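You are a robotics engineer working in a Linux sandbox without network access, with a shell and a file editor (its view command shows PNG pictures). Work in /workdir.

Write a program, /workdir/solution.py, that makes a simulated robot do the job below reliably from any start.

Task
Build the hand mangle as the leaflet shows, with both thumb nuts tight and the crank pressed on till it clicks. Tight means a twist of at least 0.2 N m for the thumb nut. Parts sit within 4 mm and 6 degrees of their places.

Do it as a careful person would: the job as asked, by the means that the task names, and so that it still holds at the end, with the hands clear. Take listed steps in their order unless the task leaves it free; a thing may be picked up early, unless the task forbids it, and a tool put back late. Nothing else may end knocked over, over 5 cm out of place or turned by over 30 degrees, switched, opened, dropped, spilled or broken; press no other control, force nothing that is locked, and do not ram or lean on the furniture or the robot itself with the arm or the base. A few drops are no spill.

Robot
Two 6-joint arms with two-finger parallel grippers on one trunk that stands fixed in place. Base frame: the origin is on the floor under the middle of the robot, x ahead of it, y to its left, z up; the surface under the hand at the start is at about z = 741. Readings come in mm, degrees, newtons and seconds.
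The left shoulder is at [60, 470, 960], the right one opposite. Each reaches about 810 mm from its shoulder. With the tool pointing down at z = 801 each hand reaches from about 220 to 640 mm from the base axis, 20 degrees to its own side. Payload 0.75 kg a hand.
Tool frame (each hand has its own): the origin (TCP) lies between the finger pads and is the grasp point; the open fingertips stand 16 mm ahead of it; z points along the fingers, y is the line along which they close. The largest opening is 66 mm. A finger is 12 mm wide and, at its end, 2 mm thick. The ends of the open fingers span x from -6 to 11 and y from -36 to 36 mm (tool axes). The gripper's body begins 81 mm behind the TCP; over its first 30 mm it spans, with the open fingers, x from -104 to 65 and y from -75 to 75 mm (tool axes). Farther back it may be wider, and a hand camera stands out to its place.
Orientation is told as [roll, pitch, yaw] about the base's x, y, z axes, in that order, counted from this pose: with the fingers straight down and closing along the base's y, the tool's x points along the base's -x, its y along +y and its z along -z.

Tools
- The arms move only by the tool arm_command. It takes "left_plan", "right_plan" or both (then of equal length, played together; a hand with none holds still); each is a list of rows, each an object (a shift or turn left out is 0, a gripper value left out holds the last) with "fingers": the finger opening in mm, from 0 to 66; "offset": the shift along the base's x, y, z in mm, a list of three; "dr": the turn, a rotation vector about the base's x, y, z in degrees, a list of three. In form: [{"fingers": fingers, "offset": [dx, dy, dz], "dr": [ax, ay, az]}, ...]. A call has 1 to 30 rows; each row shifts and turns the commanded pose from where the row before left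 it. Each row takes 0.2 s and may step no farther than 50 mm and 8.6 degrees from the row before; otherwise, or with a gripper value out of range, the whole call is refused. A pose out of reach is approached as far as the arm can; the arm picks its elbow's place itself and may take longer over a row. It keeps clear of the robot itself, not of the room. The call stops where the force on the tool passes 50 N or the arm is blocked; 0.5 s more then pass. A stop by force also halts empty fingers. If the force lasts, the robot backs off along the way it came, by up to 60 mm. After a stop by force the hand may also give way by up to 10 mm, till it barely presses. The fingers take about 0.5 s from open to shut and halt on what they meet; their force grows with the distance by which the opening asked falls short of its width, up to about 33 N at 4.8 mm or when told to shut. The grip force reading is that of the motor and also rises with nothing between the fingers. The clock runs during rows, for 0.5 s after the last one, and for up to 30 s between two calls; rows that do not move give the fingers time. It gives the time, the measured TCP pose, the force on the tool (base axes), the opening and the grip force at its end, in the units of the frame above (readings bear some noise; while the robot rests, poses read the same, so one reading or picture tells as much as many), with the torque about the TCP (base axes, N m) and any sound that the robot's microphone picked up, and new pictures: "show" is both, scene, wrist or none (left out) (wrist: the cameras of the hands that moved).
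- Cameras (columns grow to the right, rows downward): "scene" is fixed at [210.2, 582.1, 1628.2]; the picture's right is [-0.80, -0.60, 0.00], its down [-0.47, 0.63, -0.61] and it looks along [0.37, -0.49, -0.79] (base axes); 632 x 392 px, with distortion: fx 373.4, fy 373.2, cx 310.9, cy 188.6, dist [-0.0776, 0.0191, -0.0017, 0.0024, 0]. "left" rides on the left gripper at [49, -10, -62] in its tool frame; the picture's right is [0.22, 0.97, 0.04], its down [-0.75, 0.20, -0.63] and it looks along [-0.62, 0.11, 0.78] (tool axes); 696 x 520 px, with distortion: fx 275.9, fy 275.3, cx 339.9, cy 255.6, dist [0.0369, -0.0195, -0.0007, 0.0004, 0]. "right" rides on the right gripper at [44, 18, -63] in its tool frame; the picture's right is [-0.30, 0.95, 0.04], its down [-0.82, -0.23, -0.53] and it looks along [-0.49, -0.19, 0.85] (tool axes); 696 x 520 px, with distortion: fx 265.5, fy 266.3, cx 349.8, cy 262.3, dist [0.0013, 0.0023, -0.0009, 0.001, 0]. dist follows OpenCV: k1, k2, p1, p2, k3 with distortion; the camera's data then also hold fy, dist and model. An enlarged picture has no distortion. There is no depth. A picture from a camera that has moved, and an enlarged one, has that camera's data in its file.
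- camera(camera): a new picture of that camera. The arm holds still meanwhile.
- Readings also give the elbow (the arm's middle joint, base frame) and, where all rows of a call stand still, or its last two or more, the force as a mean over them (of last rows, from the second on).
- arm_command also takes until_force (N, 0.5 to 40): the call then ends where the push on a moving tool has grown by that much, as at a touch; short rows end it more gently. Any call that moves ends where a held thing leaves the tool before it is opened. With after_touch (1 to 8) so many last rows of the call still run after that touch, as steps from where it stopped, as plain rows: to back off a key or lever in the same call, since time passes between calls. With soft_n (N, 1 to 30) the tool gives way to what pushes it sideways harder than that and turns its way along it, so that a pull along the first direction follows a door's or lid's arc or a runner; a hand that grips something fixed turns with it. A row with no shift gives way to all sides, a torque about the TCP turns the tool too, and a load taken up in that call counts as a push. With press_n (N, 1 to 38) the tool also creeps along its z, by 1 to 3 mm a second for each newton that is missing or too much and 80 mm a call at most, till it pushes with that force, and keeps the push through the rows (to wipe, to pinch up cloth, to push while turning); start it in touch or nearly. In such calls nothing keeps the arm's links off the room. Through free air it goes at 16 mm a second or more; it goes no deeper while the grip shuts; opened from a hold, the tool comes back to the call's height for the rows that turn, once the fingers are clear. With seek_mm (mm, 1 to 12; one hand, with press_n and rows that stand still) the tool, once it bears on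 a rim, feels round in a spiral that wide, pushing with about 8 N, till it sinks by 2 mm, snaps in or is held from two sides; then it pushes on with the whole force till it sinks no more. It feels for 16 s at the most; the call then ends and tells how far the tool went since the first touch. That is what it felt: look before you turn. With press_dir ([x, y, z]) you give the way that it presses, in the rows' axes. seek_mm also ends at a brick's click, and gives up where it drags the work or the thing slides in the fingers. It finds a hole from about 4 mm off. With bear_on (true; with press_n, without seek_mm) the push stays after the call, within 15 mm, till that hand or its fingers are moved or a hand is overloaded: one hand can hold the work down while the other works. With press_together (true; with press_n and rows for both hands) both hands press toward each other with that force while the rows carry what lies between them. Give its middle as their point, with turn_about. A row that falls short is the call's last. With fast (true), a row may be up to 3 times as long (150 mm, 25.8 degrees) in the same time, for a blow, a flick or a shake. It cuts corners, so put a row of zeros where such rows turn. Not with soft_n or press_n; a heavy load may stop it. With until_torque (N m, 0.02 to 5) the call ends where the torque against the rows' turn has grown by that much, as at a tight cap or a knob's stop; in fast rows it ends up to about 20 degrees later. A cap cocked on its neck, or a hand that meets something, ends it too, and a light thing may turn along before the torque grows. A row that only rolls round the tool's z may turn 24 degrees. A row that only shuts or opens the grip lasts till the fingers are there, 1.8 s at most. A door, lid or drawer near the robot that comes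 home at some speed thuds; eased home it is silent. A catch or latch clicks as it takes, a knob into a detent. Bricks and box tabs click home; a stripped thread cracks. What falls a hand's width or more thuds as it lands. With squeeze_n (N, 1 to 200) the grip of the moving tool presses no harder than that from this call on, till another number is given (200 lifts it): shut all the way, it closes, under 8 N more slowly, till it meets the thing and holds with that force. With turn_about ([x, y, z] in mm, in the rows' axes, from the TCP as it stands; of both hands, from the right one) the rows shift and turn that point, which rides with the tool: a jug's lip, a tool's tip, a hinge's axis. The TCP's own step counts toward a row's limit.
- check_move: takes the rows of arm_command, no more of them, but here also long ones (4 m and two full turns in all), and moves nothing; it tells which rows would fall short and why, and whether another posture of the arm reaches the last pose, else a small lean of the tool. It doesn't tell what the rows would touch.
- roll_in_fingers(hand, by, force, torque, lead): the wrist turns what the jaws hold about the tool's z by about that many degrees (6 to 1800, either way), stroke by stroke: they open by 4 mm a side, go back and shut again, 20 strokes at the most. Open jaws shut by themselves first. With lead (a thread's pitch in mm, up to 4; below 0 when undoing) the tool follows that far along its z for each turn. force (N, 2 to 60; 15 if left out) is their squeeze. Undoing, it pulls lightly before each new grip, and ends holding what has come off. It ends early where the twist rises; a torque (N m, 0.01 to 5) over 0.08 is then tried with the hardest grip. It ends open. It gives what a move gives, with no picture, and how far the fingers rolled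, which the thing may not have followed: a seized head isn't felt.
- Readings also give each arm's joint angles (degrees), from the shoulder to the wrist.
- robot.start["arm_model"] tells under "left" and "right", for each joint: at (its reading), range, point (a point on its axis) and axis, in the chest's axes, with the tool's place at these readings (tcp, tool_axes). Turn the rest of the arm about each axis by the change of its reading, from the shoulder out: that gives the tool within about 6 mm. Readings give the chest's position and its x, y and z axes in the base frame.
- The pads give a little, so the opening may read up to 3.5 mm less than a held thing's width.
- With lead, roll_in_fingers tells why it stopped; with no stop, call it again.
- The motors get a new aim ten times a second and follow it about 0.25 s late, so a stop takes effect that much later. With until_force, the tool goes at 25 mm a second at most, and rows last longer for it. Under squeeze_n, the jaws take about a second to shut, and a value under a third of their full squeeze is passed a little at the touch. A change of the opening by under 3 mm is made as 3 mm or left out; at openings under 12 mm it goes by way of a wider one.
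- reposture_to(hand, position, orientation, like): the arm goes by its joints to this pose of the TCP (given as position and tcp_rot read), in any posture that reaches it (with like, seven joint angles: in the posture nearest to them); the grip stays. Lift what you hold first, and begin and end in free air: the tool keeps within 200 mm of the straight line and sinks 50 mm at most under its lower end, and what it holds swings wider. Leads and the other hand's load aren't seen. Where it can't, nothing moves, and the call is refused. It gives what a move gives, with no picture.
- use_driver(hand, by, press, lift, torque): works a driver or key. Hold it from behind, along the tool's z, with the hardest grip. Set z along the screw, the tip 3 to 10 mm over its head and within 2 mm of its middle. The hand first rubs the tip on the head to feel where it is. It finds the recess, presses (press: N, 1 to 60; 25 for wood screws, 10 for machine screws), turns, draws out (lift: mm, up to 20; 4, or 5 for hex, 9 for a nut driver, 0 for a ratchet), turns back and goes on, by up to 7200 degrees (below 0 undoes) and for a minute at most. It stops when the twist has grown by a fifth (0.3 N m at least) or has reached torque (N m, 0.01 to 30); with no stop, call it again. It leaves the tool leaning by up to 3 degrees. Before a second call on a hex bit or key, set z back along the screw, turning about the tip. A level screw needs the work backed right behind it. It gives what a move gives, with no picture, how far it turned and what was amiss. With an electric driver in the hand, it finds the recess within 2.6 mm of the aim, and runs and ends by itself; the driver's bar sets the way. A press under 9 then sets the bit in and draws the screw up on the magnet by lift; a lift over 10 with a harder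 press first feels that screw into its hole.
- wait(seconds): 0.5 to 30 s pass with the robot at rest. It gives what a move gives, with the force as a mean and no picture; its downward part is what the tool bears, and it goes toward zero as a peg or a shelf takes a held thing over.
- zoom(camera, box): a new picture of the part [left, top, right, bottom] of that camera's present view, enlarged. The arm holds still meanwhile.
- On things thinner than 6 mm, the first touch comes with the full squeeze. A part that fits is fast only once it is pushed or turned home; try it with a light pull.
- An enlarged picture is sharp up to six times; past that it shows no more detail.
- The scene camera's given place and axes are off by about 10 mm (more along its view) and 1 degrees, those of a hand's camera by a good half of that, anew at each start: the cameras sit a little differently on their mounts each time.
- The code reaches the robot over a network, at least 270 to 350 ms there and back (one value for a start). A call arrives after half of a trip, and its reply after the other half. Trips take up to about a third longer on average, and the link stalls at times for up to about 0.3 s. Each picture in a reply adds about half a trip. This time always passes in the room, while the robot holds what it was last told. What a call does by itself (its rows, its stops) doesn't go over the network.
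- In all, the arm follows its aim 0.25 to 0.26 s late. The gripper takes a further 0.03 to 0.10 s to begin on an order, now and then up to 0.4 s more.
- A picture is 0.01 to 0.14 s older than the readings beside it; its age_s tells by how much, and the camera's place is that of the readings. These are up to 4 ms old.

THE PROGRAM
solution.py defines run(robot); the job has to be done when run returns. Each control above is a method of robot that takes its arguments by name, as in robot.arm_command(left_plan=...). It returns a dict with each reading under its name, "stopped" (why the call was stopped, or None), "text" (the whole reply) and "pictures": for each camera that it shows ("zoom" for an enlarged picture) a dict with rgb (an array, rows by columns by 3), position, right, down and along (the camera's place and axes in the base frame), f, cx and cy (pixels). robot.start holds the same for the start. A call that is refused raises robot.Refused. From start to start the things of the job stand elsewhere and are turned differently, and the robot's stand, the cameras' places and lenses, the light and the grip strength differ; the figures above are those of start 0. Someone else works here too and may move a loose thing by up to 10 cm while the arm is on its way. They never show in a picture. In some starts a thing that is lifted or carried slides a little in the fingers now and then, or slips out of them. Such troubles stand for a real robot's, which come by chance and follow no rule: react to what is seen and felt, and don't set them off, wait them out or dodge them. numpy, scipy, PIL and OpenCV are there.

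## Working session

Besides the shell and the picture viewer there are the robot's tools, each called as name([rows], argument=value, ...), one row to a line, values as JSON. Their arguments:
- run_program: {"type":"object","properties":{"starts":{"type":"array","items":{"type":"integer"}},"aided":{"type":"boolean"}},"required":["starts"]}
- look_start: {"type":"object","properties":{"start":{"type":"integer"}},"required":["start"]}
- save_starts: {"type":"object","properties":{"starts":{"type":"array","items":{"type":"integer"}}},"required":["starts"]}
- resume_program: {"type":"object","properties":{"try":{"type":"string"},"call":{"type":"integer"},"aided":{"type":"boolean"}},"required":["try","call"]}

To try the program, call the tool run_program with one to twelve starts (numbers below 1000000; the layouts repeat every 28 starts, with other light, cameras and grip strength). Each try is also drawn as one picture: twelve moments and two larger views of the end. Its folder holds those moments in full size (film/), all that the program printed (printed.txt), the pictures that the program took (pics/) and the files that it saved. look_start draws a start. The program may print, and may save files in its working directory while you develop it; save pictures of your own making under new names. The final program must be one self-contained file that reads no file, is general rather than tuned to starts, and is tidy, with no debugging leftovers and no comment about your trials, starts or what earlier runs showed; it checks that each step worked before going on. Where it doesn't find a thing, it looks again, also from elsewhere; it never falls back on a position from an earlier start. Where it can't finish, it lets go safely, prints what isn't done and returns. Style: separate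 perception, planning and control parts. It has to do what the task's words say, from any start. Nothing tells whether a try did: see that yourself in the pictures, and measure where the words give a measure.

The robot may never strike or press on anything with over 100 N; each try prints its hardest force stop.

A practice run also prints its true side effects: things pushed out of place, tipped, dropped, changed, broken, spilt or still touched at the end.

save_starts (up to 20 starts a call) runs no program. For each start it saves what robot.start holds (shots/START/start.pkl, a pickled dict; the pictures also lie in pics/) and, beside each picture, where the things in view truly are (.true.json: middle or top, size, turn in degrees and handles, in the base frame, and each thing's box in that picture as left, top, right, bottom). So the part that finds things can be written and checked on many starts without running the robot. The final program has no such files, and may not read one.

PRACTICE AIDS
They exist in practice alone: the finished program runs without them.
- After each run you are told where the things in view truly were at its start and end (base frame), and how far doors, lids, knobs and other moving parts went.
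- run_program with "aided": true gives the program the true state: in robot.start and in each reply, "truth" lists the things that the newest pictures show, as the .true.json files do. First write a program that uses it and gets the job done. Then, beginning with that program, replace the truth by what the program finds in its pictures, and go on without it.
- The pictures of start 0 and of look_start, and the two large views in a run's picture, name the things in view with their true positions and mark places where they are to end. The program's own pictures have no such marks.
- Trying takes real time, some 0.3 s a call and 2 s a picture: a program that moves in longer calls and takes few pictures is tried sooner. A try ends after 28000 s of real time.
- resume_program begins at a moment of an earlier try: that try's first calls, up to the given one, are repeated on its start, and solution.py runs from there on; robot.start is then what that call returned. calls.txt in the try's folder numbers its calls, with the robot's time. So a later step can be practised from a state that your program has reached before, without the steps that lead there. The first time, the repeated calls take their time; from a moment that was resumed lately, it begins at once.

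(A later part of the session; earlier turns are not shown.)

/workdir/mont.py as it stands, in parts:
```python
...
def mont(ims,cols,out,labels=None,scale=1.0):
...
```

run_program(starts=[0,1,2,3,4,5,6,8,11,13,15,18], aided=true)

```text
start 0: the program crashed; ended at 7 s after 3 calls; force stops 0; side effects: none; picture: runs/014_start0/film.png
truly, at the start (base frame, mm): mangle base middle [527.0, -15.0, 790.0], turned -92.0 degrees; drip pan middle [584.0, 199.0, 757.0], turned 171.0 degrees; feed shelf middle [369.0, 180.0, 754.0], turned -90.0 degrees; top bar middle [519.0, 277.0, 754.0], turned 171.0 degrees; long axle roller middle [535.0, 425.0, 769.0], turned 81.0 degrees; short axle roller middle [521.0, 352.0, 769.0], turned 81.0 degrees; square post middle [570.0, -244.0, 845.0], turned -164.0 degrees; beech bearing middle [633.0, -38.0, 758.0], turned -167.0 degrees; red bearing middle [515.0, -298.0, 770.0], turned -92.0 degrees; black bearing middle [499.0, -362.0, 759.0], turned -118.0 degrees; pressure spring middle [474.0, -404.0, 761.0], turned 17.0 degrees; thick washer middle [379.0, -339.0, 757.0], turned 88.0 degrees; square post middle [589.0, -294.0, 845.0], turned 2.0 degrees; beech bearing middle [580.0, -515.0, 758.0], turned -135.0 degrees; red bearing middle [408.0, -46.0, 764.0], turned 11.0 degrees; black bearing middle [323.0, -13.0, 753.0], turned -53.0 degrees
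truly, at the end (base frame, mm): mangle base middle [527.0, -15.0, 790.0], turned -92.0 degrees; drip pan middle [584.0, 199.0, 757.0], turned 171.0 degrees; feed shelf middle [369.0, 180.0, 754.0], turned -90.0 degrees; top bar middle [519.0, 277.0, 754.0], turned 171.0 degrees; long axle roller middle [535.0, 425.0, 769.0], turned 81.0 degrees; short axle roller middle [521.0, 352.0, 769.0], turned 81.0 degrees; square post middle [570.0, -244.0, 845.0], turned -164.0 degrees; beech bearing middle [633.0, -38.0, 758.0], turned -167.0 degrees; red bearing middle [515.0, -298.0, 770.0], turned -92.0 degrees; black bearing middle [499.0, -362.0, 759.0], turned -118.0 degrees; pressure spring middle [474.0, -404.0, 761.0], turned 17.0 degrees; thick washer middle [379.0, -339.0, 757.0], turned 88.0 degrees; square post middle [589.0, -294.0, 845.0], turned 2.0 degrees; beech bearing middle [580.0, -515.0, 758.0], turned -135.0 degrees; red bearing middle [408.0, -46.0, 764.0], turned 11.0 degrees; black bearing middle [323.0, -13.0, 753.0], turned -53.0 degrees
left (280, 500, 1100, 0, 0) [ 1.2 -0.7 -1.8  0.3  0.1 -0. ] None 3.8
right (280, -500, 1100, 0, 0) [ 0.   0.  -3.1 -0.3  0.2  0. ] None 6.3
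Traceback (most recent call last):
  File "solution.py", line 450, in run
    log.append(('scene',[pic('scene')]))
                         ~~~^^^^^^^^^
  File "solution.py", line 447, in pic
    truth.append((r['time_s'],r['truth']))
                  ~^^^^^^^^^^
KeyError: 'time_s'

start 1: the program crashed; ended at 7 s after 3 calls; force stops 0; side effects: none; picture: runs/014_start1/film.png
truly, at the start (base frame, mm): mangle base middle [594.0, 32.0, 784.0], turned -111.0 degrees; drip pan middle [681.0, 245.0, 751.0], turned -177.0 degrees; feed shelf middle [457.0, 186.0, 748.0], turned -105.0 degrees; top bar middle [605.0, 312.0, 748.0], turned -175.0 degrees; long axle roller middle [577.0, 380.0, 763.0], turned -87.0 degrees; short axle roller middle [587.0, 456.0, 763.0], turned -87.0 degrees; square post middle [673.0, -230.0, 839.0], turned 86.0 degrees; beech bearing middle [473.0, 57.0, 752.0], turned -148.0 degrees; red bearing middle [577.0, -299.0, 763.0], turned -169.0 degrees; black bearing middle [636.0, -521.0, 747.0], turned 159.0 degrees; pressure spring middle [516.0, -309.0, 755.0], turned -6.0 degrees; thick washer middle [444.0, -313.0, 751.0], turned 67.0 degrees; square post middle [659.0, -294.0, 839.0], turned 69.0 degrees; beech bearing middle [698.0, -394.0, 755.0], turned 84.0 degrees; red bearing middle [604.0, -192.0, 763.0], turned -122.0 degrees; black bearing middle [438.0, -35.0, 747.0], turned 120.0 degrees
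truly, at the end (base frame, mm): mangle base middle [594.0, 32.0, 784.0], turned -111.0 degrees; drip pan middle [681.0, 245.0, 751.0], turned -177.0 degrees; feed shelf middle [457.0, 186.0, 748.0], turned -105.0 degrees; top bar middle [605.0, 312.0, 748.0], turned -175.0 degrees; long axle roller middle [577.0, 380.0, 763.0], turned -87.0 degrees; short axle roller middle [587.0, 456.0, 763.0], turned -87.0 degrees; square post middle [673.0, -230.0, 839.0], turned 86.0 degrees; beech bearing middle [473.0, 57.0, 752.0], turned -148.0 degrees; red bearing middle [577.0, -299.0, 763.0], turned -169.0 degrees; black bearing middle [636.0, -521.0, 747.0], turned 159.0 degrees; pressure spring middle [516.0, -309.0, 755.0], turned -6.0 degrees; thick washer middle [444.0, -313.0, 751.0], turned 67.0 degrees; square post middle [659.0, -294.0, 839.0], turned 69.0 degrees; beech bearing middle [698.0, -394.0, 755.0], turned 84.0 degrees; red bearing middle [604.0, -192.0, 763.0], turned -122.0 degrees; black bearing middle [438.0, -35.0, 747.0], turned 120.0 degrees
left (280, 500, 1100, 0, 0) [ 2.1  1.5 -1.7  0.1  0.3 -0.1] None 3.8
right (280, -500, 1100, 0, 0) [-2.  -0.3 -0.8 -0.   0.1  0.1] None 6.1
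Traceback (most recent call last):
  File "solution.py", line 450, in run
    log.append(('scene',[pic('scene')]))
                         ~~~^^^^^^^^^
  File "solution.py", line 447, in pic
    truth.append((r['time_s'],r['truth']))
                  ~^^^^^^^^^^
KeyError: 'time_s'

start 2: the program crashed; ended at 7 s after 3 calls; force stops 0; side effects: none; picture: runs/014_start2/film.png
truly, at the start (base frame, mm): mangle base middle [539.0, -49.0, 789.0], turned -99.0 degrees; drip pan middle [596.0, 171.0, 757.0], turned 175.0 degrees; feed shelf middle [367.0, 31.0, 748.0], turned 154.0 degrees; top bar middle [512.0, 233.0, 754.0], turned 176.0 degrees; long axle roller middle [529.0, 393.0, 769.0], turned 85.0 degrees; short axle roller middle [521.0, 318.0, 769.0], turned 85.0 degrees; square post middle [552.0, -264.0, 844.0], turned 88.0 degrees; beech bearing middle [681.0, -395.0, 757.0], turned -162.0 degrees; red bearing middle [463.0, -319.0, 769.0], turned 58.0 degrees; black bearing middle [469.0, -234.0, 758.0], turned 104.0 degrees; pressure spring middle [360.0, -325.0, 761.0], turned 144.0 degrees; thick washer middle [366.0, -383.0, 757.0], turned -93.0 degrees; square post middle [548.0, -315.0, 844.0], turned 79.0 degrees; beech bearing middle [418.0, -577.0, 757.0], turned 28.0 degrees; red bearing middle [328.0, -127.0, 763.0], turned 148.0 degrees; black bearing middle [398.0, -110.0, 752.0], turned -167.0 degrees
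truly, at the end (base frame, mm): mangle base middle [539.0, -49.0, 789.0], turned -99.0 degrees; drip pan middle [596.0, 171.0, 757.0], turned 175.0 degrees; feed shelf middle [367.0, 31.0, 748.0], turned 154.0 degrees; top bar middle [512.0, 233.0, 754.0], turned 176.0 degrees; long axle roller middle [529.0, 393.0, 769.0], turned 85.0 degrees; short axle roller middle [521.0, 318.0, 769.0], turned 85.0 degrees; square post middle [552.0, -264.0, 844.0], turned 88.0 degrees; beech bearing middle [681.0, -395.0, 757.0], turned -162.0 degrees; red bearing middle [463.0, -319.0, 769.0], turned 58.0 degrees; black bearing middle [469.0, -234.0, 758.0], turned 104.0 degrees; pressure spring middle [360.0, -325.0, 761.0], turned 144.0 degrees; thick washer middle [366.0, -383.0, 757.0], turned -93.0 degrees; square post middle [548.0, -315.0, 844.0], turned 79.0 degrees; beech bearing middle [418.0, -577.0, 757.0], turned 28.0 degrees; red bearing middle [328.0, -127.0, 763.0], turned 148.0 degrees; black bearing middle [398.0, -110.0, 752.0], turned -167.0 degrees
left (280, 500, 1100, 0, 0) [ 2.2 -0.3 -1.5  0.2 -0.3  0.2] None 3.5
right (280, -500, 1100, 0, 0) [ 0.6 -0.4  0.1  0.   0.1 -0.1] None 5.8
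Traceback (most recent call last):
  File "solution.py", line 450, in run
    log.append(('scene',[pic('scene')]))
                         ~~~^^^^^^^^^
  File "solution.py", line 447, in pic
    truth.append((r['time_s'],r['truth']))
                  ~^^^^^^^^^^
KeyError: 'time_s'

start 3: the program crashed; ended at 6 s after 3 calls; force stops 0; side effects: none; picture: runs/014_start3/film.png
truly, at the start (base frame, mm): mangle base middle [547.0, -62.0, 782.0], turned -91.0 degrees; drip pan middle [351.0, 16.0, 744.0], turned -46.0 degrees; feed shelf middle [364.0, 205.0, 747.0], turned 171.0 degrees; top bar middle [431.0, 256.0, 747.0], turned 170.0 degrees; long axle roller middle [450.0, 328.0, 762.0], turned 89.0 degrees; short axle roller middle [453.0, 403.0, 762.0], turned 89.0 degrees; square post middle [645.0, -261.0, 837.0], turned -92.0 degrees; beech bearing middle [720.0, -464.0, 754.0], turned 112.0 degrees; red bearing middle [580.0, -315.0, 762.0], turned 78.0 degrees; black bearing middle [419.0, -138.0, 745.0], turned 7.0 degrees; pressure spring middle [518.0, -392.0, 754.0], turned 43.0 degrees; thick washer middle [456.0, -413.0, 750.0], turned -82.0 degrees; square post middle [652.0, -326.0, 837.0], turned -75.0 degrees; beech bearing middle [331.0, -329.0, 750.0], turned -166.0 degrees; red bearing middle [351.0, -126.0, 756.0], turned 177.0 degrees; black bearing middle [474.0, -337.0, 751.0], turned -143.0 degrees
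truly, at the end (base frame, mm): mangle base middle [547.0, -62.0, 782.0], turned -91.0 degrees; drip pan middle [351.0, 16.0, 744.0], turned -46.0 degrees; feed shelf middle [364.0, 205.0, 747.0], turned 171.0 degrees; top bar middle [431.0, 256.0, 747.0], turned 170.0 degrees; long axle roller middle [450.0, 328.0, 762.0], turned 89.0 degrees; short axle roller middle [453.0, 403.0, 762.0], turned 89.0 degrees; square post middle [645.0, -261.0, 837.0], turned -92.0 degrees; beech bearing middle [720.0, -464.0, 754.0], turned 112.0 degrees; red bearing middle [580.0, -315.0, 762.0], turned 78.0 degrees; black bearing middle [419.0, -138.0, 745.0], turned 7.0 degrees; pressure spring middle [518.0, -392.0, 754.0], turned 43.0 degrees; thick washer middle [456.0, -413.0, 750.0], turned -82.0 degrees; square post middle [652.0, -326.0, 837.0], turned -75.0 degrees; beech bearing middle [331.0, -329.0, 750.0], turned -166.0 degrees; red bearing middle [351.0, -126.0, 756.0], turned 177.0 degrees; black bearing middle [474.0, -337.0, 751.0], turned -143.0 degrees
left (280, 500, 1100, 0, 0) [ 0.6  0.7 -1.7  0.4  0.2 -0.2] None 3.9
right (280, -500, 1100, 0, 0) [-0.3  1.2 -0.5 -0.1  0.4  0. ] None 5.7
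Traceback (most recent call last):
  File "solution.py", line 450, in run
    log.append(('scene',[pic('scene')]))
                         ~~~^^^^^^^^^
  File "solution.py", line 447, in pic
    truth.append((r['time_s'],r['truth']))
                  ~^^^^^^^^^^
KeyError: 'time_s'

start 4: the program crashed; ended at 6 s after 3 calls; force stops 0; side effects: none; picture: runs/014_start4/film.png
truly, at the start (base frame, mm): mangle base middle [513.0, -31.0, 789.0], turned -100.0 degrees; drip pan middle [558.0, 193.0, 757.0], turned 167.0 degrees; feed shelf middle [391.0, 196.0, 754.0], turned -179.0 degrees; top bar middle [479.0, 263.0, 754.0], turned -175.0 degrees; long axle roller middle [487.0, 332.0, 769.0], turned 90.0 degrees; short axle roller middle [488.0, 407.0, 769.0], turned 90.0 degrees; square post middle [594.0, -250.0, 844.0], turned 98.0 degrees; beech bearing middle [496.0, -558.0, 757.0], turned -103.0 degrees; red bearing middle [519.0, -327.0, 769.0], turned 76.0 degrees; black bearing middle [404.0, -518.0, 752.0], turned 32.0 degrees; pressure spring middle [349.0, -321.0, 761.0], turned 35.0 degrees; thick washer middle [386.0, -373.0, 757.0], turned -95.0 degrees; square post middle [593.0, -315.0, 844.0], turned 89.0 degrees; beech bearing middle [763.0, -413.0, 757.0], turned 56.0 degrees; red bearing middle [327.0, -128.0, 763.0], turned -130.0 degrees; black bearing middle [278.0, -241.0, 752.0], turned 169.0 degrees
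truly, at the end (base frame, mm): mangle base middle [513.0, -31.0, 789.0], turned -100.0 degrees; drip pan middle [558.0, 193.0, 757.0], turned 167.0 degrees; feed shelf middle [391.0, 196.0, 754.0], turned -179.0 degrees; top bar middle [479.0, 263.0, 754.0], turned -175.0 degrees; long axle roller middle [487.0, 332.0, 769.0], turned 90.0 degrees; short axle roller middle [488.0, 407.0, 769.0], turned 90.0 degrees; square post middle [594.0, -250.0, 844.0], turned 98.0 degrees; beech bearing middle [496.0, -558.0, 757.0], turned -103.0 degrees; red bearing middle [519.0, -327.0, 769.0], turned 76.0 degrees; black bearing middle [404.0, -518.0, 752.0], turned 32.0 degrees; pressure spring middle [349.0, -321.0, 761.0], turned 35.0 degrees; thick washer middle [386.0, -373.0, 757.0], turned -95.0 degrees; square post middle [593.0, -315.0, 844.0], turned 89.0 degrees; beech bearing middle [763.0, -413.0, 757.0], turned 56.0 degrees; red bearing middle [327.0, -128.0, 763.0], turned -130.0 degrees; black bearing middle [278.0, -241.0, 752.0], turned 169.0 degrees
left (280, 500, 1100, 0, 0) [-0.1 -1.4 -2.2  0.4  0.1  0.1] None 3.5
right (280, -500, 1100, 0, 0) [-1.1  0.1 -1.8 -0.   0.3 -0. ] None 5.3
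Traceback (most recent call last):
  File "solution.py", line 450, in run
    log.append(('scene',[pic('scene')]))
                         ~~~^^^^^^^^^
  File "solution.py", line 447, in pic
    truth.append((r['time_s'],r['truth']))
                  ~^^^^^^^^^^
KeyError: 'time_s'

start 5: the program crashed; ended at 7 s after 3 calls; force stops 0; side effects: none; picture: runs/014_start5/film.png
truly, at the start (base frame, mm): mangle base middle [520.0, 30.0, 791.0], turned -92.0 degrees; drip pan middle [609.0, 250.0, 759.0], turned -9.0 degrees; feed shelf middle [404.0, 223.0, 756.0], turned -94.0 degrees; top bar middle [527.0, 331.0, 756.0], turned -176.0 degrees; long axle roller middle [535.0, 467.0, 771.0], turned 88.0 degrees; short axle roller middle [530.0, 392.0, 771.0], turned 88.0 degrees; square post middle [571.0, -212.0, 846.0], turned 154.0 degrees; beech bearing middle [308.0, -236.0, 765.0], turned -156.0 degrees; red bearing middle [491.0, -268.0, 771.0], turned 62.0 degrees; black bearing middle [394.0, -4.0, 754.0], turned -29.0 degrees; pressure spring middle [426.0, -311.0, 763.0], turned 126.0 degrees; thick washer middle [367.0, -299.0, 759.0], turned 82.0 degrees; square post middle [552.0, -267.0, 846.0], turned 16.0 degrees; beech bearing middle [266.0, -310.0, 764.0], turned -99.0 degrees; red bearing middle [547.0, -430.0, 769.0], turned -47.0 degrees; black bearing middle [306.0, -391.0, 760.0], turned 155.0 degrees
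truly, at the end (base frame, mm): mangle base middle [520.0, 30.0, 791.0], turned -92.0 degrees; drip pan middle [609.0, 250.0, 759.0], turned -9.0 degrees; feed shelf middle [404.0, 223.0, 756.0], turned -94.0 degrees; top bar middle [527.0, 331.0, 756.0], turned -176.0 degrees; long axle roller middle [535.0, 467.0, 771.0], turned 88.0 degrees; short axle roller middle [530.0, 392.0, 771.0], turned 88.0 degrees; square post middle [571.0, -212.0, 846.0], turned 154.0 degrees; beech bearing middle [308.0, -236.0, 765.0], turned -156.0 degrees; red bearing middle [491.0, -268.0, 771.0], turned 62.0 degrees; black bearing middle [394.0, -4.0, 754.0], turned -29.0 degrees; pressure spring middle [426.0, -311.0, 763.0], turned 126.0 degrees; thick washer middle [367.0, -299.0, 759.0], turned 82.0 degrees; square post middle [552.0, -267.0, 846.0], turned 16.0 degrees; beech bearing middle [266.0, -310.0, 764.0], turned -99.0 degrees; red bearing middle [547.0, -430.0, 769.0], turned -47.0 degrees; black bearing middle [306.0, -391.0, 760.0], turned 155.0 degrees
left (280, 500, 1100, 0, 0) [ 0.4 -0.8 -3.   0.2  0.2 -0. ] None 3.3
right (280, -500, 1100, 0, 0) [ 1.3  1.1  1.3 -0.1 -0.1  0.1] None 6.0
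Traceback (most recent call last):
  File "solution.py", line 450, in run
    log.append(('scene',[pic('scene')]))
                         ~~~^^^^^^^^^
  File "solution.py", line 447, in pic
    truth.append((r['time_s'],r['truth']))
                  ~^^^^^^^^^^
KeyError: 'time_s'

start 6: the program crashed; ended at 7 s after 3 calls; force stops 0; side effects: none; picture: runs/014_start6/film.png
truly, at the start (base frame, mm): mangle base middle [513.0, 15.0, 789.0], turned -99.0 degrees; drip pan middle [554.0, 240.0, 757.0], turned -178.0 degrees; feed shelf middle [311.0, 158.0, 752.0], turned -75.0 degrees; top bar middle [469.0, 317.0, 754.0], turned 180.0 degrees; long axle roller middle [461.0, 451.0, 769.0], turned 92.0 degrees; short axle roller middle [462.0, 376.0, 769.0], turned 92.0 degrees; square post middle [622.0, -194.0, 844.0], turned -168.0 degrees; beech bearing middle [476.0, -498.0, 757.0], turned 80.0 degrees; red bearing middle [541.0, -279.0, 769.0], turned -112.0 degrees; black bearing middle [432.0, -273.0, 758.0], turned -80.0 degrees; pressure spring middle [483.0, -319.0, 761.0], turned -160.0 degrees; thick washer middle [424.0, -334.0, 757.0], turned -87.0 degrees; square post middle [626.0, -259.0, 844.0], turned -6.0 degrees; beech bearing middle [607.0, -481.0, 757.0], turned -68.0 degrees; red bearing middle [595.0, -356.0, 769.0], turned 45.0 degrees; black bearing middle [330.0, -186.0, 758.0], turned -138.0 degrees
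truly, at the end (base frame, mm): mangle base middle [513.0, 15.0, 789.0], turned -99.0 degrees; drip pan middle [554.0, 240.0, 757.0], turned -178.0 degrees; feed shelf middle [311.0, 158.0, 752.0], turned -75.0 degrees; top bar middle [469.0, 317.0, 754.0], turned 180.0 degrees; long axle roller middle [461.0, 451.0, 769.0], turned 92.0 degrees; short axle roller middle [462.0, 376.0, 769.0], turned 92.0 degrees; square post middle [622.0, -194.0, 844.0], turned -168.0 degrees; beech bearing middle [476.0, -498.0, 757.0], turned 80.0 degrees; red bearing middle [541.0, -279.0, 769.0], turned -112.0 degrees; black bearing middle [432.0, -273.0, 758.0], turned -80.0 degrees; pressure spring middle [483.0, -319.0, 761.0], turned -160.0 degrees; thick washer middle [424.0, -334.0, 757.0], turned -87.0 degrees; square post middle [626.0, -259.0, 844.0], turned -6.0 degrees; beech bearing middle [607.0, -481.0, 757.0], turned -68.0 degrees; red bearing middle [595.0, -356.0, 769.0], turned 45.0 degrees; black bearing middle [330.0, -186.0, 758.0], turned -138.0 degrees
left (280, 500, 1100, 0, 0) [ 1.  -0.6 -1.4  0.   0.3 -0.1] None 3.2
right (280, -500, 1100, 0, 0) [ 0.4  1.4 -1.2 -0.   0.1  0.2] None 5.9
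Traceback (most recent call last):
  File "solution.py", line 450, in run
    log.append(('scene',[pic('scene')]))
                         ~~~^^^^^^^^^
  File "solution.py", line 447, in pic
    truth.append((r['time_s'],r['truth']))
                  ~^^^^^^^^^^
KeyError: 'time_s'

start 8: the program crashed; ended at 6 s after 3 calls; force stops 0; side effects: none; picture: runs/014_start8/film.png
truly, at the start (base frame, mm): mangle base middle [482.0, -149.0, 779.0], turned -108.0 degrees; drip pan middle [589.0, 72.0, 747.0], turned 170.0 degrees; feed shelf middle [396.0, 74.0, 744.0], turned -45.0 degrees; top bar middle [517.0, 152.0, 744.0], turned 173.0 degrees; long axle roller middle [557.0, 296.0, 759.0], turned 80.0 degrees; short axle roller middle [543.0, 222.0, 759.0], turned 80.0 degrees; square post middle [552.0, -390.0, 834.0], turned 70.0 degrees; beech bearing middle [455.0, -344.0, 753.0], turned 96.0 degrees; red bearing middle [434.0, -420.0, 759.0], turned -112.0 degrees; black bearing middle [214.0, -464.0, 748.0], turned 158.0 degrees; pressure spring middle [348.0, -483.0, 751.0], turned -5.0 degrees; thick washer middle [314.0, -442.0, 747.0], turned -116.0 degrees; square post middle [529.0, -451.0, 834.0], turned 70.0 degrees; beech bearing middle [522.0, -612.0, 751.0], turned 132.0 degrees; red bearing middle [606.0, -148.0, 753.0], turned -36.0 degrees; black bearing middle [322.0, -609.0, 742.0], turned 159.0 degrees
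truly, at the end (base frame, mm): mangle base middle [482.0, -149.0, 779.0], turned -108.0 degrees; drip pan middle [589.0, 72.0, 747.0], turned 170.0 degrees; feed shelf middle [396.0, 74.0, 744.0], turned -45.0 degrees; top bar middle [517.0, 152.0, 744.0], turned 173.0 degrees; long axle roller middle [557.0, 296.0, 759.0], turned 80.0 degrees; short axle roller middle [543.0, 222.0, 759.0], turned 80.0 degrees; square post middle [552.0, -390.0, 834.0], turned 70.0 degrees; beech bearing middle [455.0, -344.0, 753.0], turned 96.0 degrees; red bearing middle [434.0, -420.0, 759.0], turned -112.0 degrees; black bearing middle [214.0, -464.0, 748.0], turned 158.0 degrees; pressure spring middle [348.0, -483.0, 751.0], turned -5.0 degrees; thick washer middle [314.0, -442.0, 747.0], turned -116.0 degrees; square post middle [529.0, -451.0, 834.0], turned 70.0 degrees; beech bearing middle [522.0, -612.0, 751.0], turned 132.0 degrees; red bearing middle [606.0, -148.0, 753.0], turned -36.0 degrees; black bearing middle [322.0, -609.0, 742.0], turned 159.0 degrees
left (280, 500, 1100, 0, 0) [ 0.4 -1.7 -1.7  0.1  0.2  0.1] None 3.8
right (280, -500, 1100, 0, 0) [-0.4  2.8 -1.7 -0.   0.3  0. ] None 5.6
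Traceback (most recent call last):
  File "solution.py", line 450, in run
    log.append(('scene',[pic('scene')]))
                         ~~~^^^^^^^^^
  File "solution.py", line 447, in pic
    truth.append((r['time_s'],r['truth']))
                  ~^^^^^^^^^^
KeyError: 'time_s'

start 11: the program crashed; ended at 6 s after 3 calls; force stops 0; side effects: none; picture: runs/014_start11/film.png
truly, at the start (base frame, mm): mangle base middle [584.0, -58.0, 789.0], turned -107.0 degrees; drip pan middle [630.0, 167.0, 756.0], turned 176.0 degrees; feed shelf middle [385.0, 25.0, 748.0], turned 59.0 degrees; top bar middle [542.0, 234.0, 753.0], turned 180.0 degrees; long axle roller middle [560.0, 388.0, 768.0], turned 86.0 degrees; short axle roller middle [553.0, 313.0, 768.0], turned 86.0 degrees; square post middle [614.0, -265.0, 844.0], turned 5.0 degrees; beech bearing middle [521.0, -276.0, 763.0], turned 94.0 degrees; red bearing middle [349.0, -387.0, 769.0], turned -172.0 degrees; black bearing middle [528.0, -602.0, 752.0], turned -75.0 degrees; pressure spring middle [485.0, -379.0, 760.0], turned -63.0 degrees; thick washer middle [417.0, -406.0, 756.0], turned -77.0 degrees; square post middle [591.0, -333.0, 844.0], turned -87.0 degrees; beech bearing middle [527.0, -333.0, 763.0], turned -91.0 degrees; red bearing middle [460.0, -237.0, 768.0], turned -174.0 degrees; black bearing middle [754.0, -448.0, 752.0], turned -119.0 degrees
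truly, at the end (base frame, mm): mangle base middle [584.0, -58.0, 789.0], turned -107.0 degrees; drip pan middle [630.0, 167.0, 756.0], turned 176.0 degrees; feed shelf middle [385.0, 25.0, 748.0], turned 59.0 degrees; top bar middle [542.0, 234.0, 753.0], turned 180.0 degrees; long axle roller middle [560.0, 388.0, 768.0], turned 86.0 degrees; short axle roller middle [553.0, 313.0, 768.0], turned 86.0 degrees; square post middle [614.0, -265.0, 844.0], turned 5.0 degrees; beech bearing middle [521.0, -276.0, 763.0], turned 94.0 degrees; red bearing middle [349.0, -387.0, 769.0], turned -172.0 degrees; black bearing middle [528.0, -602.0, 752.0], turned -75.0 degrees; pressure spring middle [485.0, -379.0, 760.0], turned -63.0 degrees; thick washer middle [417.0, -406.0, 756.0], turned -77.0 degrees; square post middle [591.0, -333.0, 844.0], turned -87.0 degrees; beech bearing middle [527.0, -333.0, 763.0], turned -91.0 degrees; red bearing middle [460.0, -237.0, 768.0], turned -174.0 degrees; black bearing middle [754.0, -448.0, 752.0], turned -119.0 degrees
left (280, 500, 1100, 0, 0) [ 1.  -0.8 -1.3  0.3 -0.1  0.1] None 3.5
right (280, -500, 1100, 0, 0) [ 1.   1.1  0.9  0.1  0.2 -0. ] None 5.8
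Traceback (most recent call last):
  File "solution.py", line 450, in run
    log.append(('scene',[pic('scene')]))
                         ~~~^^^^^^^^^
  File "solution.py", line 447, in pic
    truth.append((r['time_s'],r['truth']))
                  ~^^^^^^^^^^
KeyError: 'time_s'

start 13: the program crashed; ended at 6 s after 3 calls; force stops 0; side effects: none; picture: runs/014_start13/film.png
truly, at the start (base frame, mm): mangle base middle [557.0, 55.0, 792.0], turned -96.0 degrees; drip pan middle [656.0, 246.0, 760.0], turned 168.0 degrees; feed shelf middle [402.0, 117.0, 751.0], turned -47.0 degrees; top bar middle [594.0, 326.0, 757.0], turned 167.0 degrees; long axle roller middle [610.0, 399.0, 772.0], turned 77.0 degrees; short axle roller middle [628.0, 472.0, 772.0], turned 77.0 degrees; square post middle [595.0, -184.0, 847.0], turned -22.0 degrees; beech bearing middle [710.0, -370.0, 760.0], turned -56.0 degrees; red bearing middle [510.0, -208.0, 772.0], turned -166.0 degrees; black bearing middle [261.0, -339.0, 761.0], turned 113.0 degrees; pressure spring middle [405.0, -262.0, 764.0], turned 120.0 degrees; thick washer middle [365.0, -263.0, 760.0], turned 75.0 degrees; square post middle [572.0, -276.0, 847.0], turned 151.0 degrees; beech bearing middle [428.0, -142.0, 766.0], turned -82.0 degrees; red bearing middle [342.0, 8.0, 766.0], turned 27.0 degrees; black bearing middle [493.0, -305.0, 761.0], turned 40.0 degrees
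truly, at the end (base frame, mm): mangle base middle [557.0, 55.0, 792.0], turned -96.0 degrees; drip pan middle [656.0, 246.0, 760.0], turned 168.0 degrees; feed shelf middle [402.0, 117.0, 751.0], turned -47.0 degrees; top bar middle [594.0, 326.0, 757.0], turned 167.0 degrees; long axle roller middle [610.0, 399.0, 772.0], turned 77.0 degrees; short axle roller middle [628.0, 472.0, 772.0], turned 77.0 degrees; square post middle [595.0, -184.0, 847.0], turned -22.0 degrees; beech bearing middle [710.0, -370.0, 760.0], turned -56.0 degrees; red bearing middle [510.0, -208.0, 772.0], turned -166.0 degrees; black bearing middle [261.0, -339.0, 761.0], turned 113.0 degrees; pressure spring middle [405.0, -262.0, 764.0], turned 120.0 degrees; thick washer middle [365.0, -263.0, 760.0], turned 75.0 degrees; square post middle [572.0, -276.0, 847.0], turned 151.0 degrees; beech bearing middle [428.0, -142.0, 766.0], turned -82.0 degrees; red bearing middle [342.0, 8.0, 766.0], turned 27.0 degrees; black bearing middle [493.0, -305.0, 761.0], turned 40.0 degrees
left (280, 500, 1100, 0, 0) [-0.1  1.6 -0.8 -0.1  0.2  0. ] None 3.1
right (280, -500, 1100, 0, 0) [ 2.3 -0.5 -0.9 -0.1  0.3 -0.1] None 5.3
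Traceback (most recent call last):
  File "solution.py", line 450, in run
    log.append(('scene',[pic('scene')]))
                         ~~~^^^^^^^^^
  File "solution.py", line 447, in pic
    truth.append((r['time_s'],r['truth']))
                  ~^^^^^^^^^^
KeyError: 'time_s'

start 15: the program crashed; ended at 6 s after 3 calls; force stops 0; side effects: none; picture: runs/014_start15/film.png
truly, at the start (base frame, mm): mangle base middle [514.0, -31.0, 796.0], turned -68.0 degrees; drip pan middle [541.0, 203.0, 764.0], turned -164.0 degrees; feed shelf middle [379.0, 163.0, 761.0], turned -161.0 degrees; top bar middle [425.0, 242.0, 761.0], turned -161.0 degrees; long axle roller middle [399.0, 387.0, 776.0], turned 106.0 degrees; short axle roller middle [418.0, 314.0, 776.0], turned 106.0 degrees; square post middle [617.0, -197.0, 851.0], turned -161.0 degrees; beech bearing middle [292.0, 38.0, 764.0], turned 125.0 degrees; red bearing middle [527.0, -312.0, 776.0], turned -106.0 degrees; black bearing middle [380.0, -483.0, 765.0], turned -85.0 degrees; pressure spring middle [491.0, -397.0, 768.0], turned 167.0 degrees; thick washer middle [444.0, -402.0, 764.0], turned -77.0 degrees; square post middle [626.0, -287.0, 851.0], turned -157.0 degrees; beech bearing middle [757.0, -288.0, 764.0], turned 151.0 degrees; red bearing middle [483.0, -591.0, 770.0], turned -69.0 degrees; black bearing middle [609.0, -518.0, 759.0], turned -15.0 degrees
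truly, at the end (base frame, mm): mangle base middle [514.0, -31.0, 796.0], turned -68.0 degrees; drip pan middle [541.0, 203.0, 764.0], turned -164.0 degrees; feed shelf middle [379.0, 163.0, 761.0], turned -161.0 degrees; top bar middle [425.0, 242.0, 761.0], turned -161.0 degrees; long axle roller middle [399.0, 387.0, 776.0], turned 106.0 degrees; short axle roller middle [418.0, 314.0, 776.0], turned 106.0 degrees; square post middle [617.0, -197.0, 851.0], turned -161.0 degrees; beech bearing middle [292.0, 38.0, 764.0], turned 125.0 degrees; red bearing middle [527.0, -312.0, 776.0], turned -106.0 degrees; black bearing middle [380.0, -483.0, 765.0], turned -85.0 degrees; pressure spring middle [491.0, -397.0, 768.0], turned 167.0 degrees; thick washer middle [444.0, -402.0, 764.0], turned -77.0 degrees; square post middle [626.0, -287.0, 851.0], turned -157.0 degrees; beech bearing middle [757.0, -288.0, 764.0], turned 151.0 degrees; red bearing middle [483.0, -591.0, 770.0], turned -69.0 degrees; black bearing middle [609.0, -518.0, 759.0], turned -15.0 degrees
left (280, 500, 1100, 0, 0) [ 0.3  0.6 -0.4  0.2  0.2  0.1] None 3.5
right (280, -500, 1100, 0, 0) [-0.2  0.6 -0.3  0.1  0.4  0.1] None 5.8
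Traceback (most recent call last):
  File "solution.py", line 450, in run
    log.append(('scene',[pic('scene')]))
                         ~~~^^^^^^^^^
  File "solution.py", line 447, in pic
    truth.append((r['time_s'],r['truth']))
                  ~^^^^^^^^^^
KeyError: 'time_s'

start 18: the program crashed; ended at 7 s after 3 calls; force stops 0; side effects: none; picture: runs/014_start18/film.png
truly, at the start (base frame, mm): mangle base middle [466.0, 59.0, 796.0], turned -86.0 degrees; drip pan middle [515.0, 298.0, 763.0], turned -173.0 degrees; feed shelf middle [294.0, 199.0, 759.0], turned -68.0 degrees; top bar middle [422.0, 360.0, 760.0], turned -166.0 degrees; long axle roller middle [407.0, 415.0, 775.0], turned -82.0 degrees; short axle roller middle [399.0, 490.0, 775.0], turned -82.0 degrees; square post middle [578.0, -162.0, 851.0], turned 93.0 degrees; beech bearing middle [640.0, -303.0, 767.0], turned 13.0 degrees; red bearing middle [480.0, -245.0, 775.0], turned -92.0 degrees; black bearing middle [501.0, -164.0, 765.0], turned 56.0 degrees; pressure spring middle [447.0, -291.0, 767.0], turned 57.0 degrees; thick washer middle [380.0, -305.0, 763.0], turned 114.0 degrees; square post middle [581.0, -227.0, 851.0], turned 7.0 degrees; beech bearing middle [472.0, -452.0, 764.0], turned 168.0 degrees; red bearing middle [325.0, 50.0, 769.0], turned -70.0 degrees; black bearing middle [300.0, -90.0, 759.0], turned -67.0 degrees
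truly, at the end (base frame, mm): mangle base middle [466.0, 59.0, 796.0], turned -86.0 degrees; drip pan middle [515.0, 298.0, 763.0], turned -173.0 degrees; feed shelf middle [294.0, 199.0, 759.0], turned -68.0 degrees; top bar middle [422.0, 360.0, 760.0], turned -166.0 degrees; long axle roller middle [407.0, 415.0, 775.0], turned -82.0 degrees; short axle roller middle [399.0, 490.0, 775.0], turned -82.0 degrees; square post middle [578.0, -162.0, 851.0], turned 93.0 degrees; beech bearing middle [640.0, -303.0, 767.0], turned 13.0 degrees; red bearing middle [480.0, -245.0, 775.0], turned -92.0 degrees; black bearing middle [501.0, -164.0, 765.0], turned 56.0 degrees; pressure spring middle [447.0, -291.0, 767.0], turned 57.0 degrees; thick washer middle [380.0, -305.0, 763.0], turned 114.0 degrees; square post middle [581.0, -227.0, 851.0], turned 7.0 degrees; beech bearing middle [472.0, -452.0, 764.0], turned 168.0 degrees; red bearing middle [325.0, 50.0, 769.0], turned -70.0 degrees; black bearing middle [300.0, -90.0, 759.0], turned -67.0 degrees
left (280, 500, 1100, 0, 0) [ 1.4 -0.5 -2.8  0.2  0.3  0.1] None 3.5
right (280, -500, 1100, 0, 0) [ 0.6  1.  -1.8 -0.2  0.3  0.1] None 6.3
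Traceback (most recent call last):
  File "solution.py", line 450, in run
    log.append(('scene',[pic('scene')]))
                         ~~~^^^^^^^^^
  File "solution.py", line 447, in pic
    truth.append((r['time_s'],r['truth']))
                  ~^^^^^^^^^^
KeyError: 'time_s'
```

```bash
cd /workdir && sed -i "s/truth.append((r\['time_s'\],r\['truth'\]))/truth.append((last['time_s'],r.get('truth')))/" /tmp/run.py && cp /tmp/run.py dev/run_survey.py && cat src/a_geom.py src/b1_robot.py src/g1_servo.py /tmp/run.py > solution.py
```

```text
(no output)
```

run_program(starts=[0], aided=true)

```text
start 0: the program ran to its end; ended at 93 s after 70 calls; force stops 0; side effects: none; picture: runs/015_start0/film.png
truly, at the start (base frame, mm): mangle base middle [527.0, -15.0, 790.0], turned -92.0 degrees; drip pan middle [584.0, 199.0, 757.0], turned 171.0 degrees; feed shelf middle [369.0, 180.0, 754.0], turned -90.0 degrees; top bar middle [519.0, 277.0, 754.0], turned 171.0 degrees; long axle roller middle [535.0, 425.0, 769.0], turned 81.0 degrees; short axle roller middle [521.0, 352.0, 769.0], turned 81.0 degrees; square post middle [570.0, -244.0, 845.0], turned -164.0 degrees; beech bearing middle [633.0, -38.0, 758.0], turned -167.0 degrees; red bearing middle [515.0, -298.0, 770.0], turned -92.0 degrees; black bearing middle [499.0, -362.0, 759.0], turned -118.0 degrees; pressure spring middle [474.0, -404.0, 761.0], turned 17.0 degrees; thick washer middle [379.0, -339.0, 757.0], turned 88.0 degrees; square post middle [589.0, -294.0, 845.0], turned 2.0 degrees; beech bearing middle [580.0, -515.0, 758.0], turned -135.0 degrees; red bearing middle [408.0, -46.0, 764.0], turned 11.0 degrees; black bearing middle [323.0, -13.0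, 753.0], turned -53.0 degrees
truly, at the end (base frame, mm): mangle base middle [527.0, -15.0, 790.0], turned -92.0 degrees; drip pan middle [584.0, 199.0, 757.0], turned 171.0 degrees; feed shelf middle [369.0, 180.0, 754.0], turned -90.0 degrees; top bar middle [519.0, 277.0, 754.0], turned 171.0 degrees; long axle roller middle [535.0, 425.0, 769.0], turned 81.0 degrees; short axle roller middle [521.0, 352.0, 769.0], turned 81.0 degrees; square post middle [570.0, -244.0, 845.0], turned -164.0 degrees; beech bearing middle [633.0, -38.0, 758.0], turned -167.0 degrees; red bearing middle [515.0, -298.0, 770.0], turned -92.0 degrees; black bearing middle [499.0, -362.0, 759.0], turned -118.0 degrees; pressure spring middle [474.0, -404.0, 761.0], turned 17.0 degrees; thick washer middle [379.0, -339.0, 757.0], turned 88.0 degrees; square post middle [589.0, -294.0, 845.0], turned 2.0 degrees; beech bearing middle [580.0, -515.0, 758.0], turned -135.0 degrees; red bearing middle [408.0, -46.0, 764.0], turned 11.0 degrees; black bearing middle [323.0, -13.0, 753.0], turned -53.0 degrees
left (280, 500, 1100, 0, 0) [ 1.2 -0.7 -1.8  0.3  0.1 -0. ] None 3.8
right (280, -500, 1100, 0, 0) [ 0.   0.  -3.1 -0.3  0.2  0. ] None 6.3
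right (290, -490, 1070, -140, 5, 130) [-0.8  0.2  0.8 -0.2  0.1 -0.5] None 10.2
right (450, -560, 1100, -180, 0, 90) [-2.4  1.5 -2.3  0.1  0.2  0.1] None 13.8
right (350, -100, 1070, -30, 35, 170) [-0.1  1.5  2.6  0.2  0.2  0.6] None 19.1
right (390, -140, 1060, -10, 30, -20) [ 2.  -2.  -0.7 -0.1  0.2  0.2] None 25.7
right (440, 0, 1040, 100, 40, 150) [-0.1 -2.4  1.7  0.1 -0.4 -0.3] None 30.8
right (560, -170, 1100, 60, 30, 140) [-0.1 -2.   3.2  0.  -0.1 -0.3] None 34.6
right (520, -230, 1040, 110, 50, -160) [ 2.7  0.9  0.6 -0.1  0.  -0.4] None 39.0
right (400, -270, 1050, 60, 50, -170) [ 0.4  2.6 -2.1  0.3  0.   0.3] None 42.8
right (340, -340, 1080, -80, 10, -170) [-1.  -0.1  0.7  0.1  0.2 -0.3] None 52.9
right (280, -500, 1100, 0, 0) [-3.   0.2  0.8  0.  -0.1  0.2] None 57.8
left (500, 480, 1060, 110, 5, -150) [-1.   1.2 -1.   0.2 -0.2  0.2] None 61.3
left (500, 140, 1040, 30, 40, 140) [-3.2 -1.9  1.5 -0.1  0.8 -0.6] None 65.7
left (380, 120, 1030, 60, 25, 170) [ 4.1 -1.2 -0.6 -0.2 -0.7  0.1] None 68.8
left (350, 0, 1030, -30, 40, 0) [ 0.3  0.3  0.8  0.1 -0.1 -0.3] None 74.2
left (390, 130, 1050, -100, 45, -120) [ 1.3  1.3 -2.4  0.  -0.1  0.1] None 79.3
left (480, 190, 1080, -90, 50, 170) [-1.1  0.7 -1.4 -0.1 -0.   0.2] None 84.3
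left (290, 430, 1100, -80, 50, -110) [ 0.2 -1.   4.6 -0.1 -0.   0.3] None 88.9
left (280, 500, 1100, 0, 0) [ 0.8  0.6 -0.2 -0.2 -0.1 -0. ] None 93.2
```

```bash
cd /workdir && cat >> dev/lib.py <<'EOF'
def unjpg(c):
    c=dict(c);c['rgb']=cv2.imdecode(c['jpg'],1)[...,::-1].copy();return c
def survey_data(k): return pickle.load(open(sorted(glob.glob(f'/workdir/runs/01[5-7]_start{k}/data.pkl'))[-1],'rb'))
EOF
cd dev && python3 -c "
from lib import *
D=survey_data(0);mont([unjpg(l[1][0])['rgb'] for l in D['log'][1:]],4,'../m.png',None,.68)
print(sorted({(t['name'],tuple(t['centre'])) for _,T in D['truth'] for t in T or []}))
"; sed -i "s/        print(h,v,twist_between.*last\['time_s'\]);/        /" /tmp/run.py; cd ..;  cat src/a_geom.py src/b1_robot.py src/g1_servo.py /tmp/run.py > solution.py; grep -n "learn(rd" solution.py
```

```text
[('beech bearing', (580.0, -515.0, 758.0)), ('beech bearing', (633.0, -38.0, 758.0)), ('black bearing', (323.0, -13.0, 753.0)), ('black bearing', (499.0, -362.0, 759.0)), ('drip pan', (584.0, 199.0, 757.0)), ('feed shelf', (369.0, 180.0, 754.0)), ('long axle roller', (535.0, 425.0, 769.0)), ('mangle base', (527.0, -15.0, 790.0)), ('pressure spring', (474.0, -404.0, 761.0)), ('red bearing', (408.0, -46.0, 764.0)), ('red bearing', (515.0, -298.0, 770.0)), ('short axle roller', (521.0, 352.0, 769.0)), ('square post', (570.0, -244.0, 845.0)), ('square post', (589.0, -294.0, 845.0)), ('thick washer', (379.0, -339.0, 757.0)), ('top bar', (519.0, 277.0, 754.0))]
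444:        sv[h].learn(rd(h))
```

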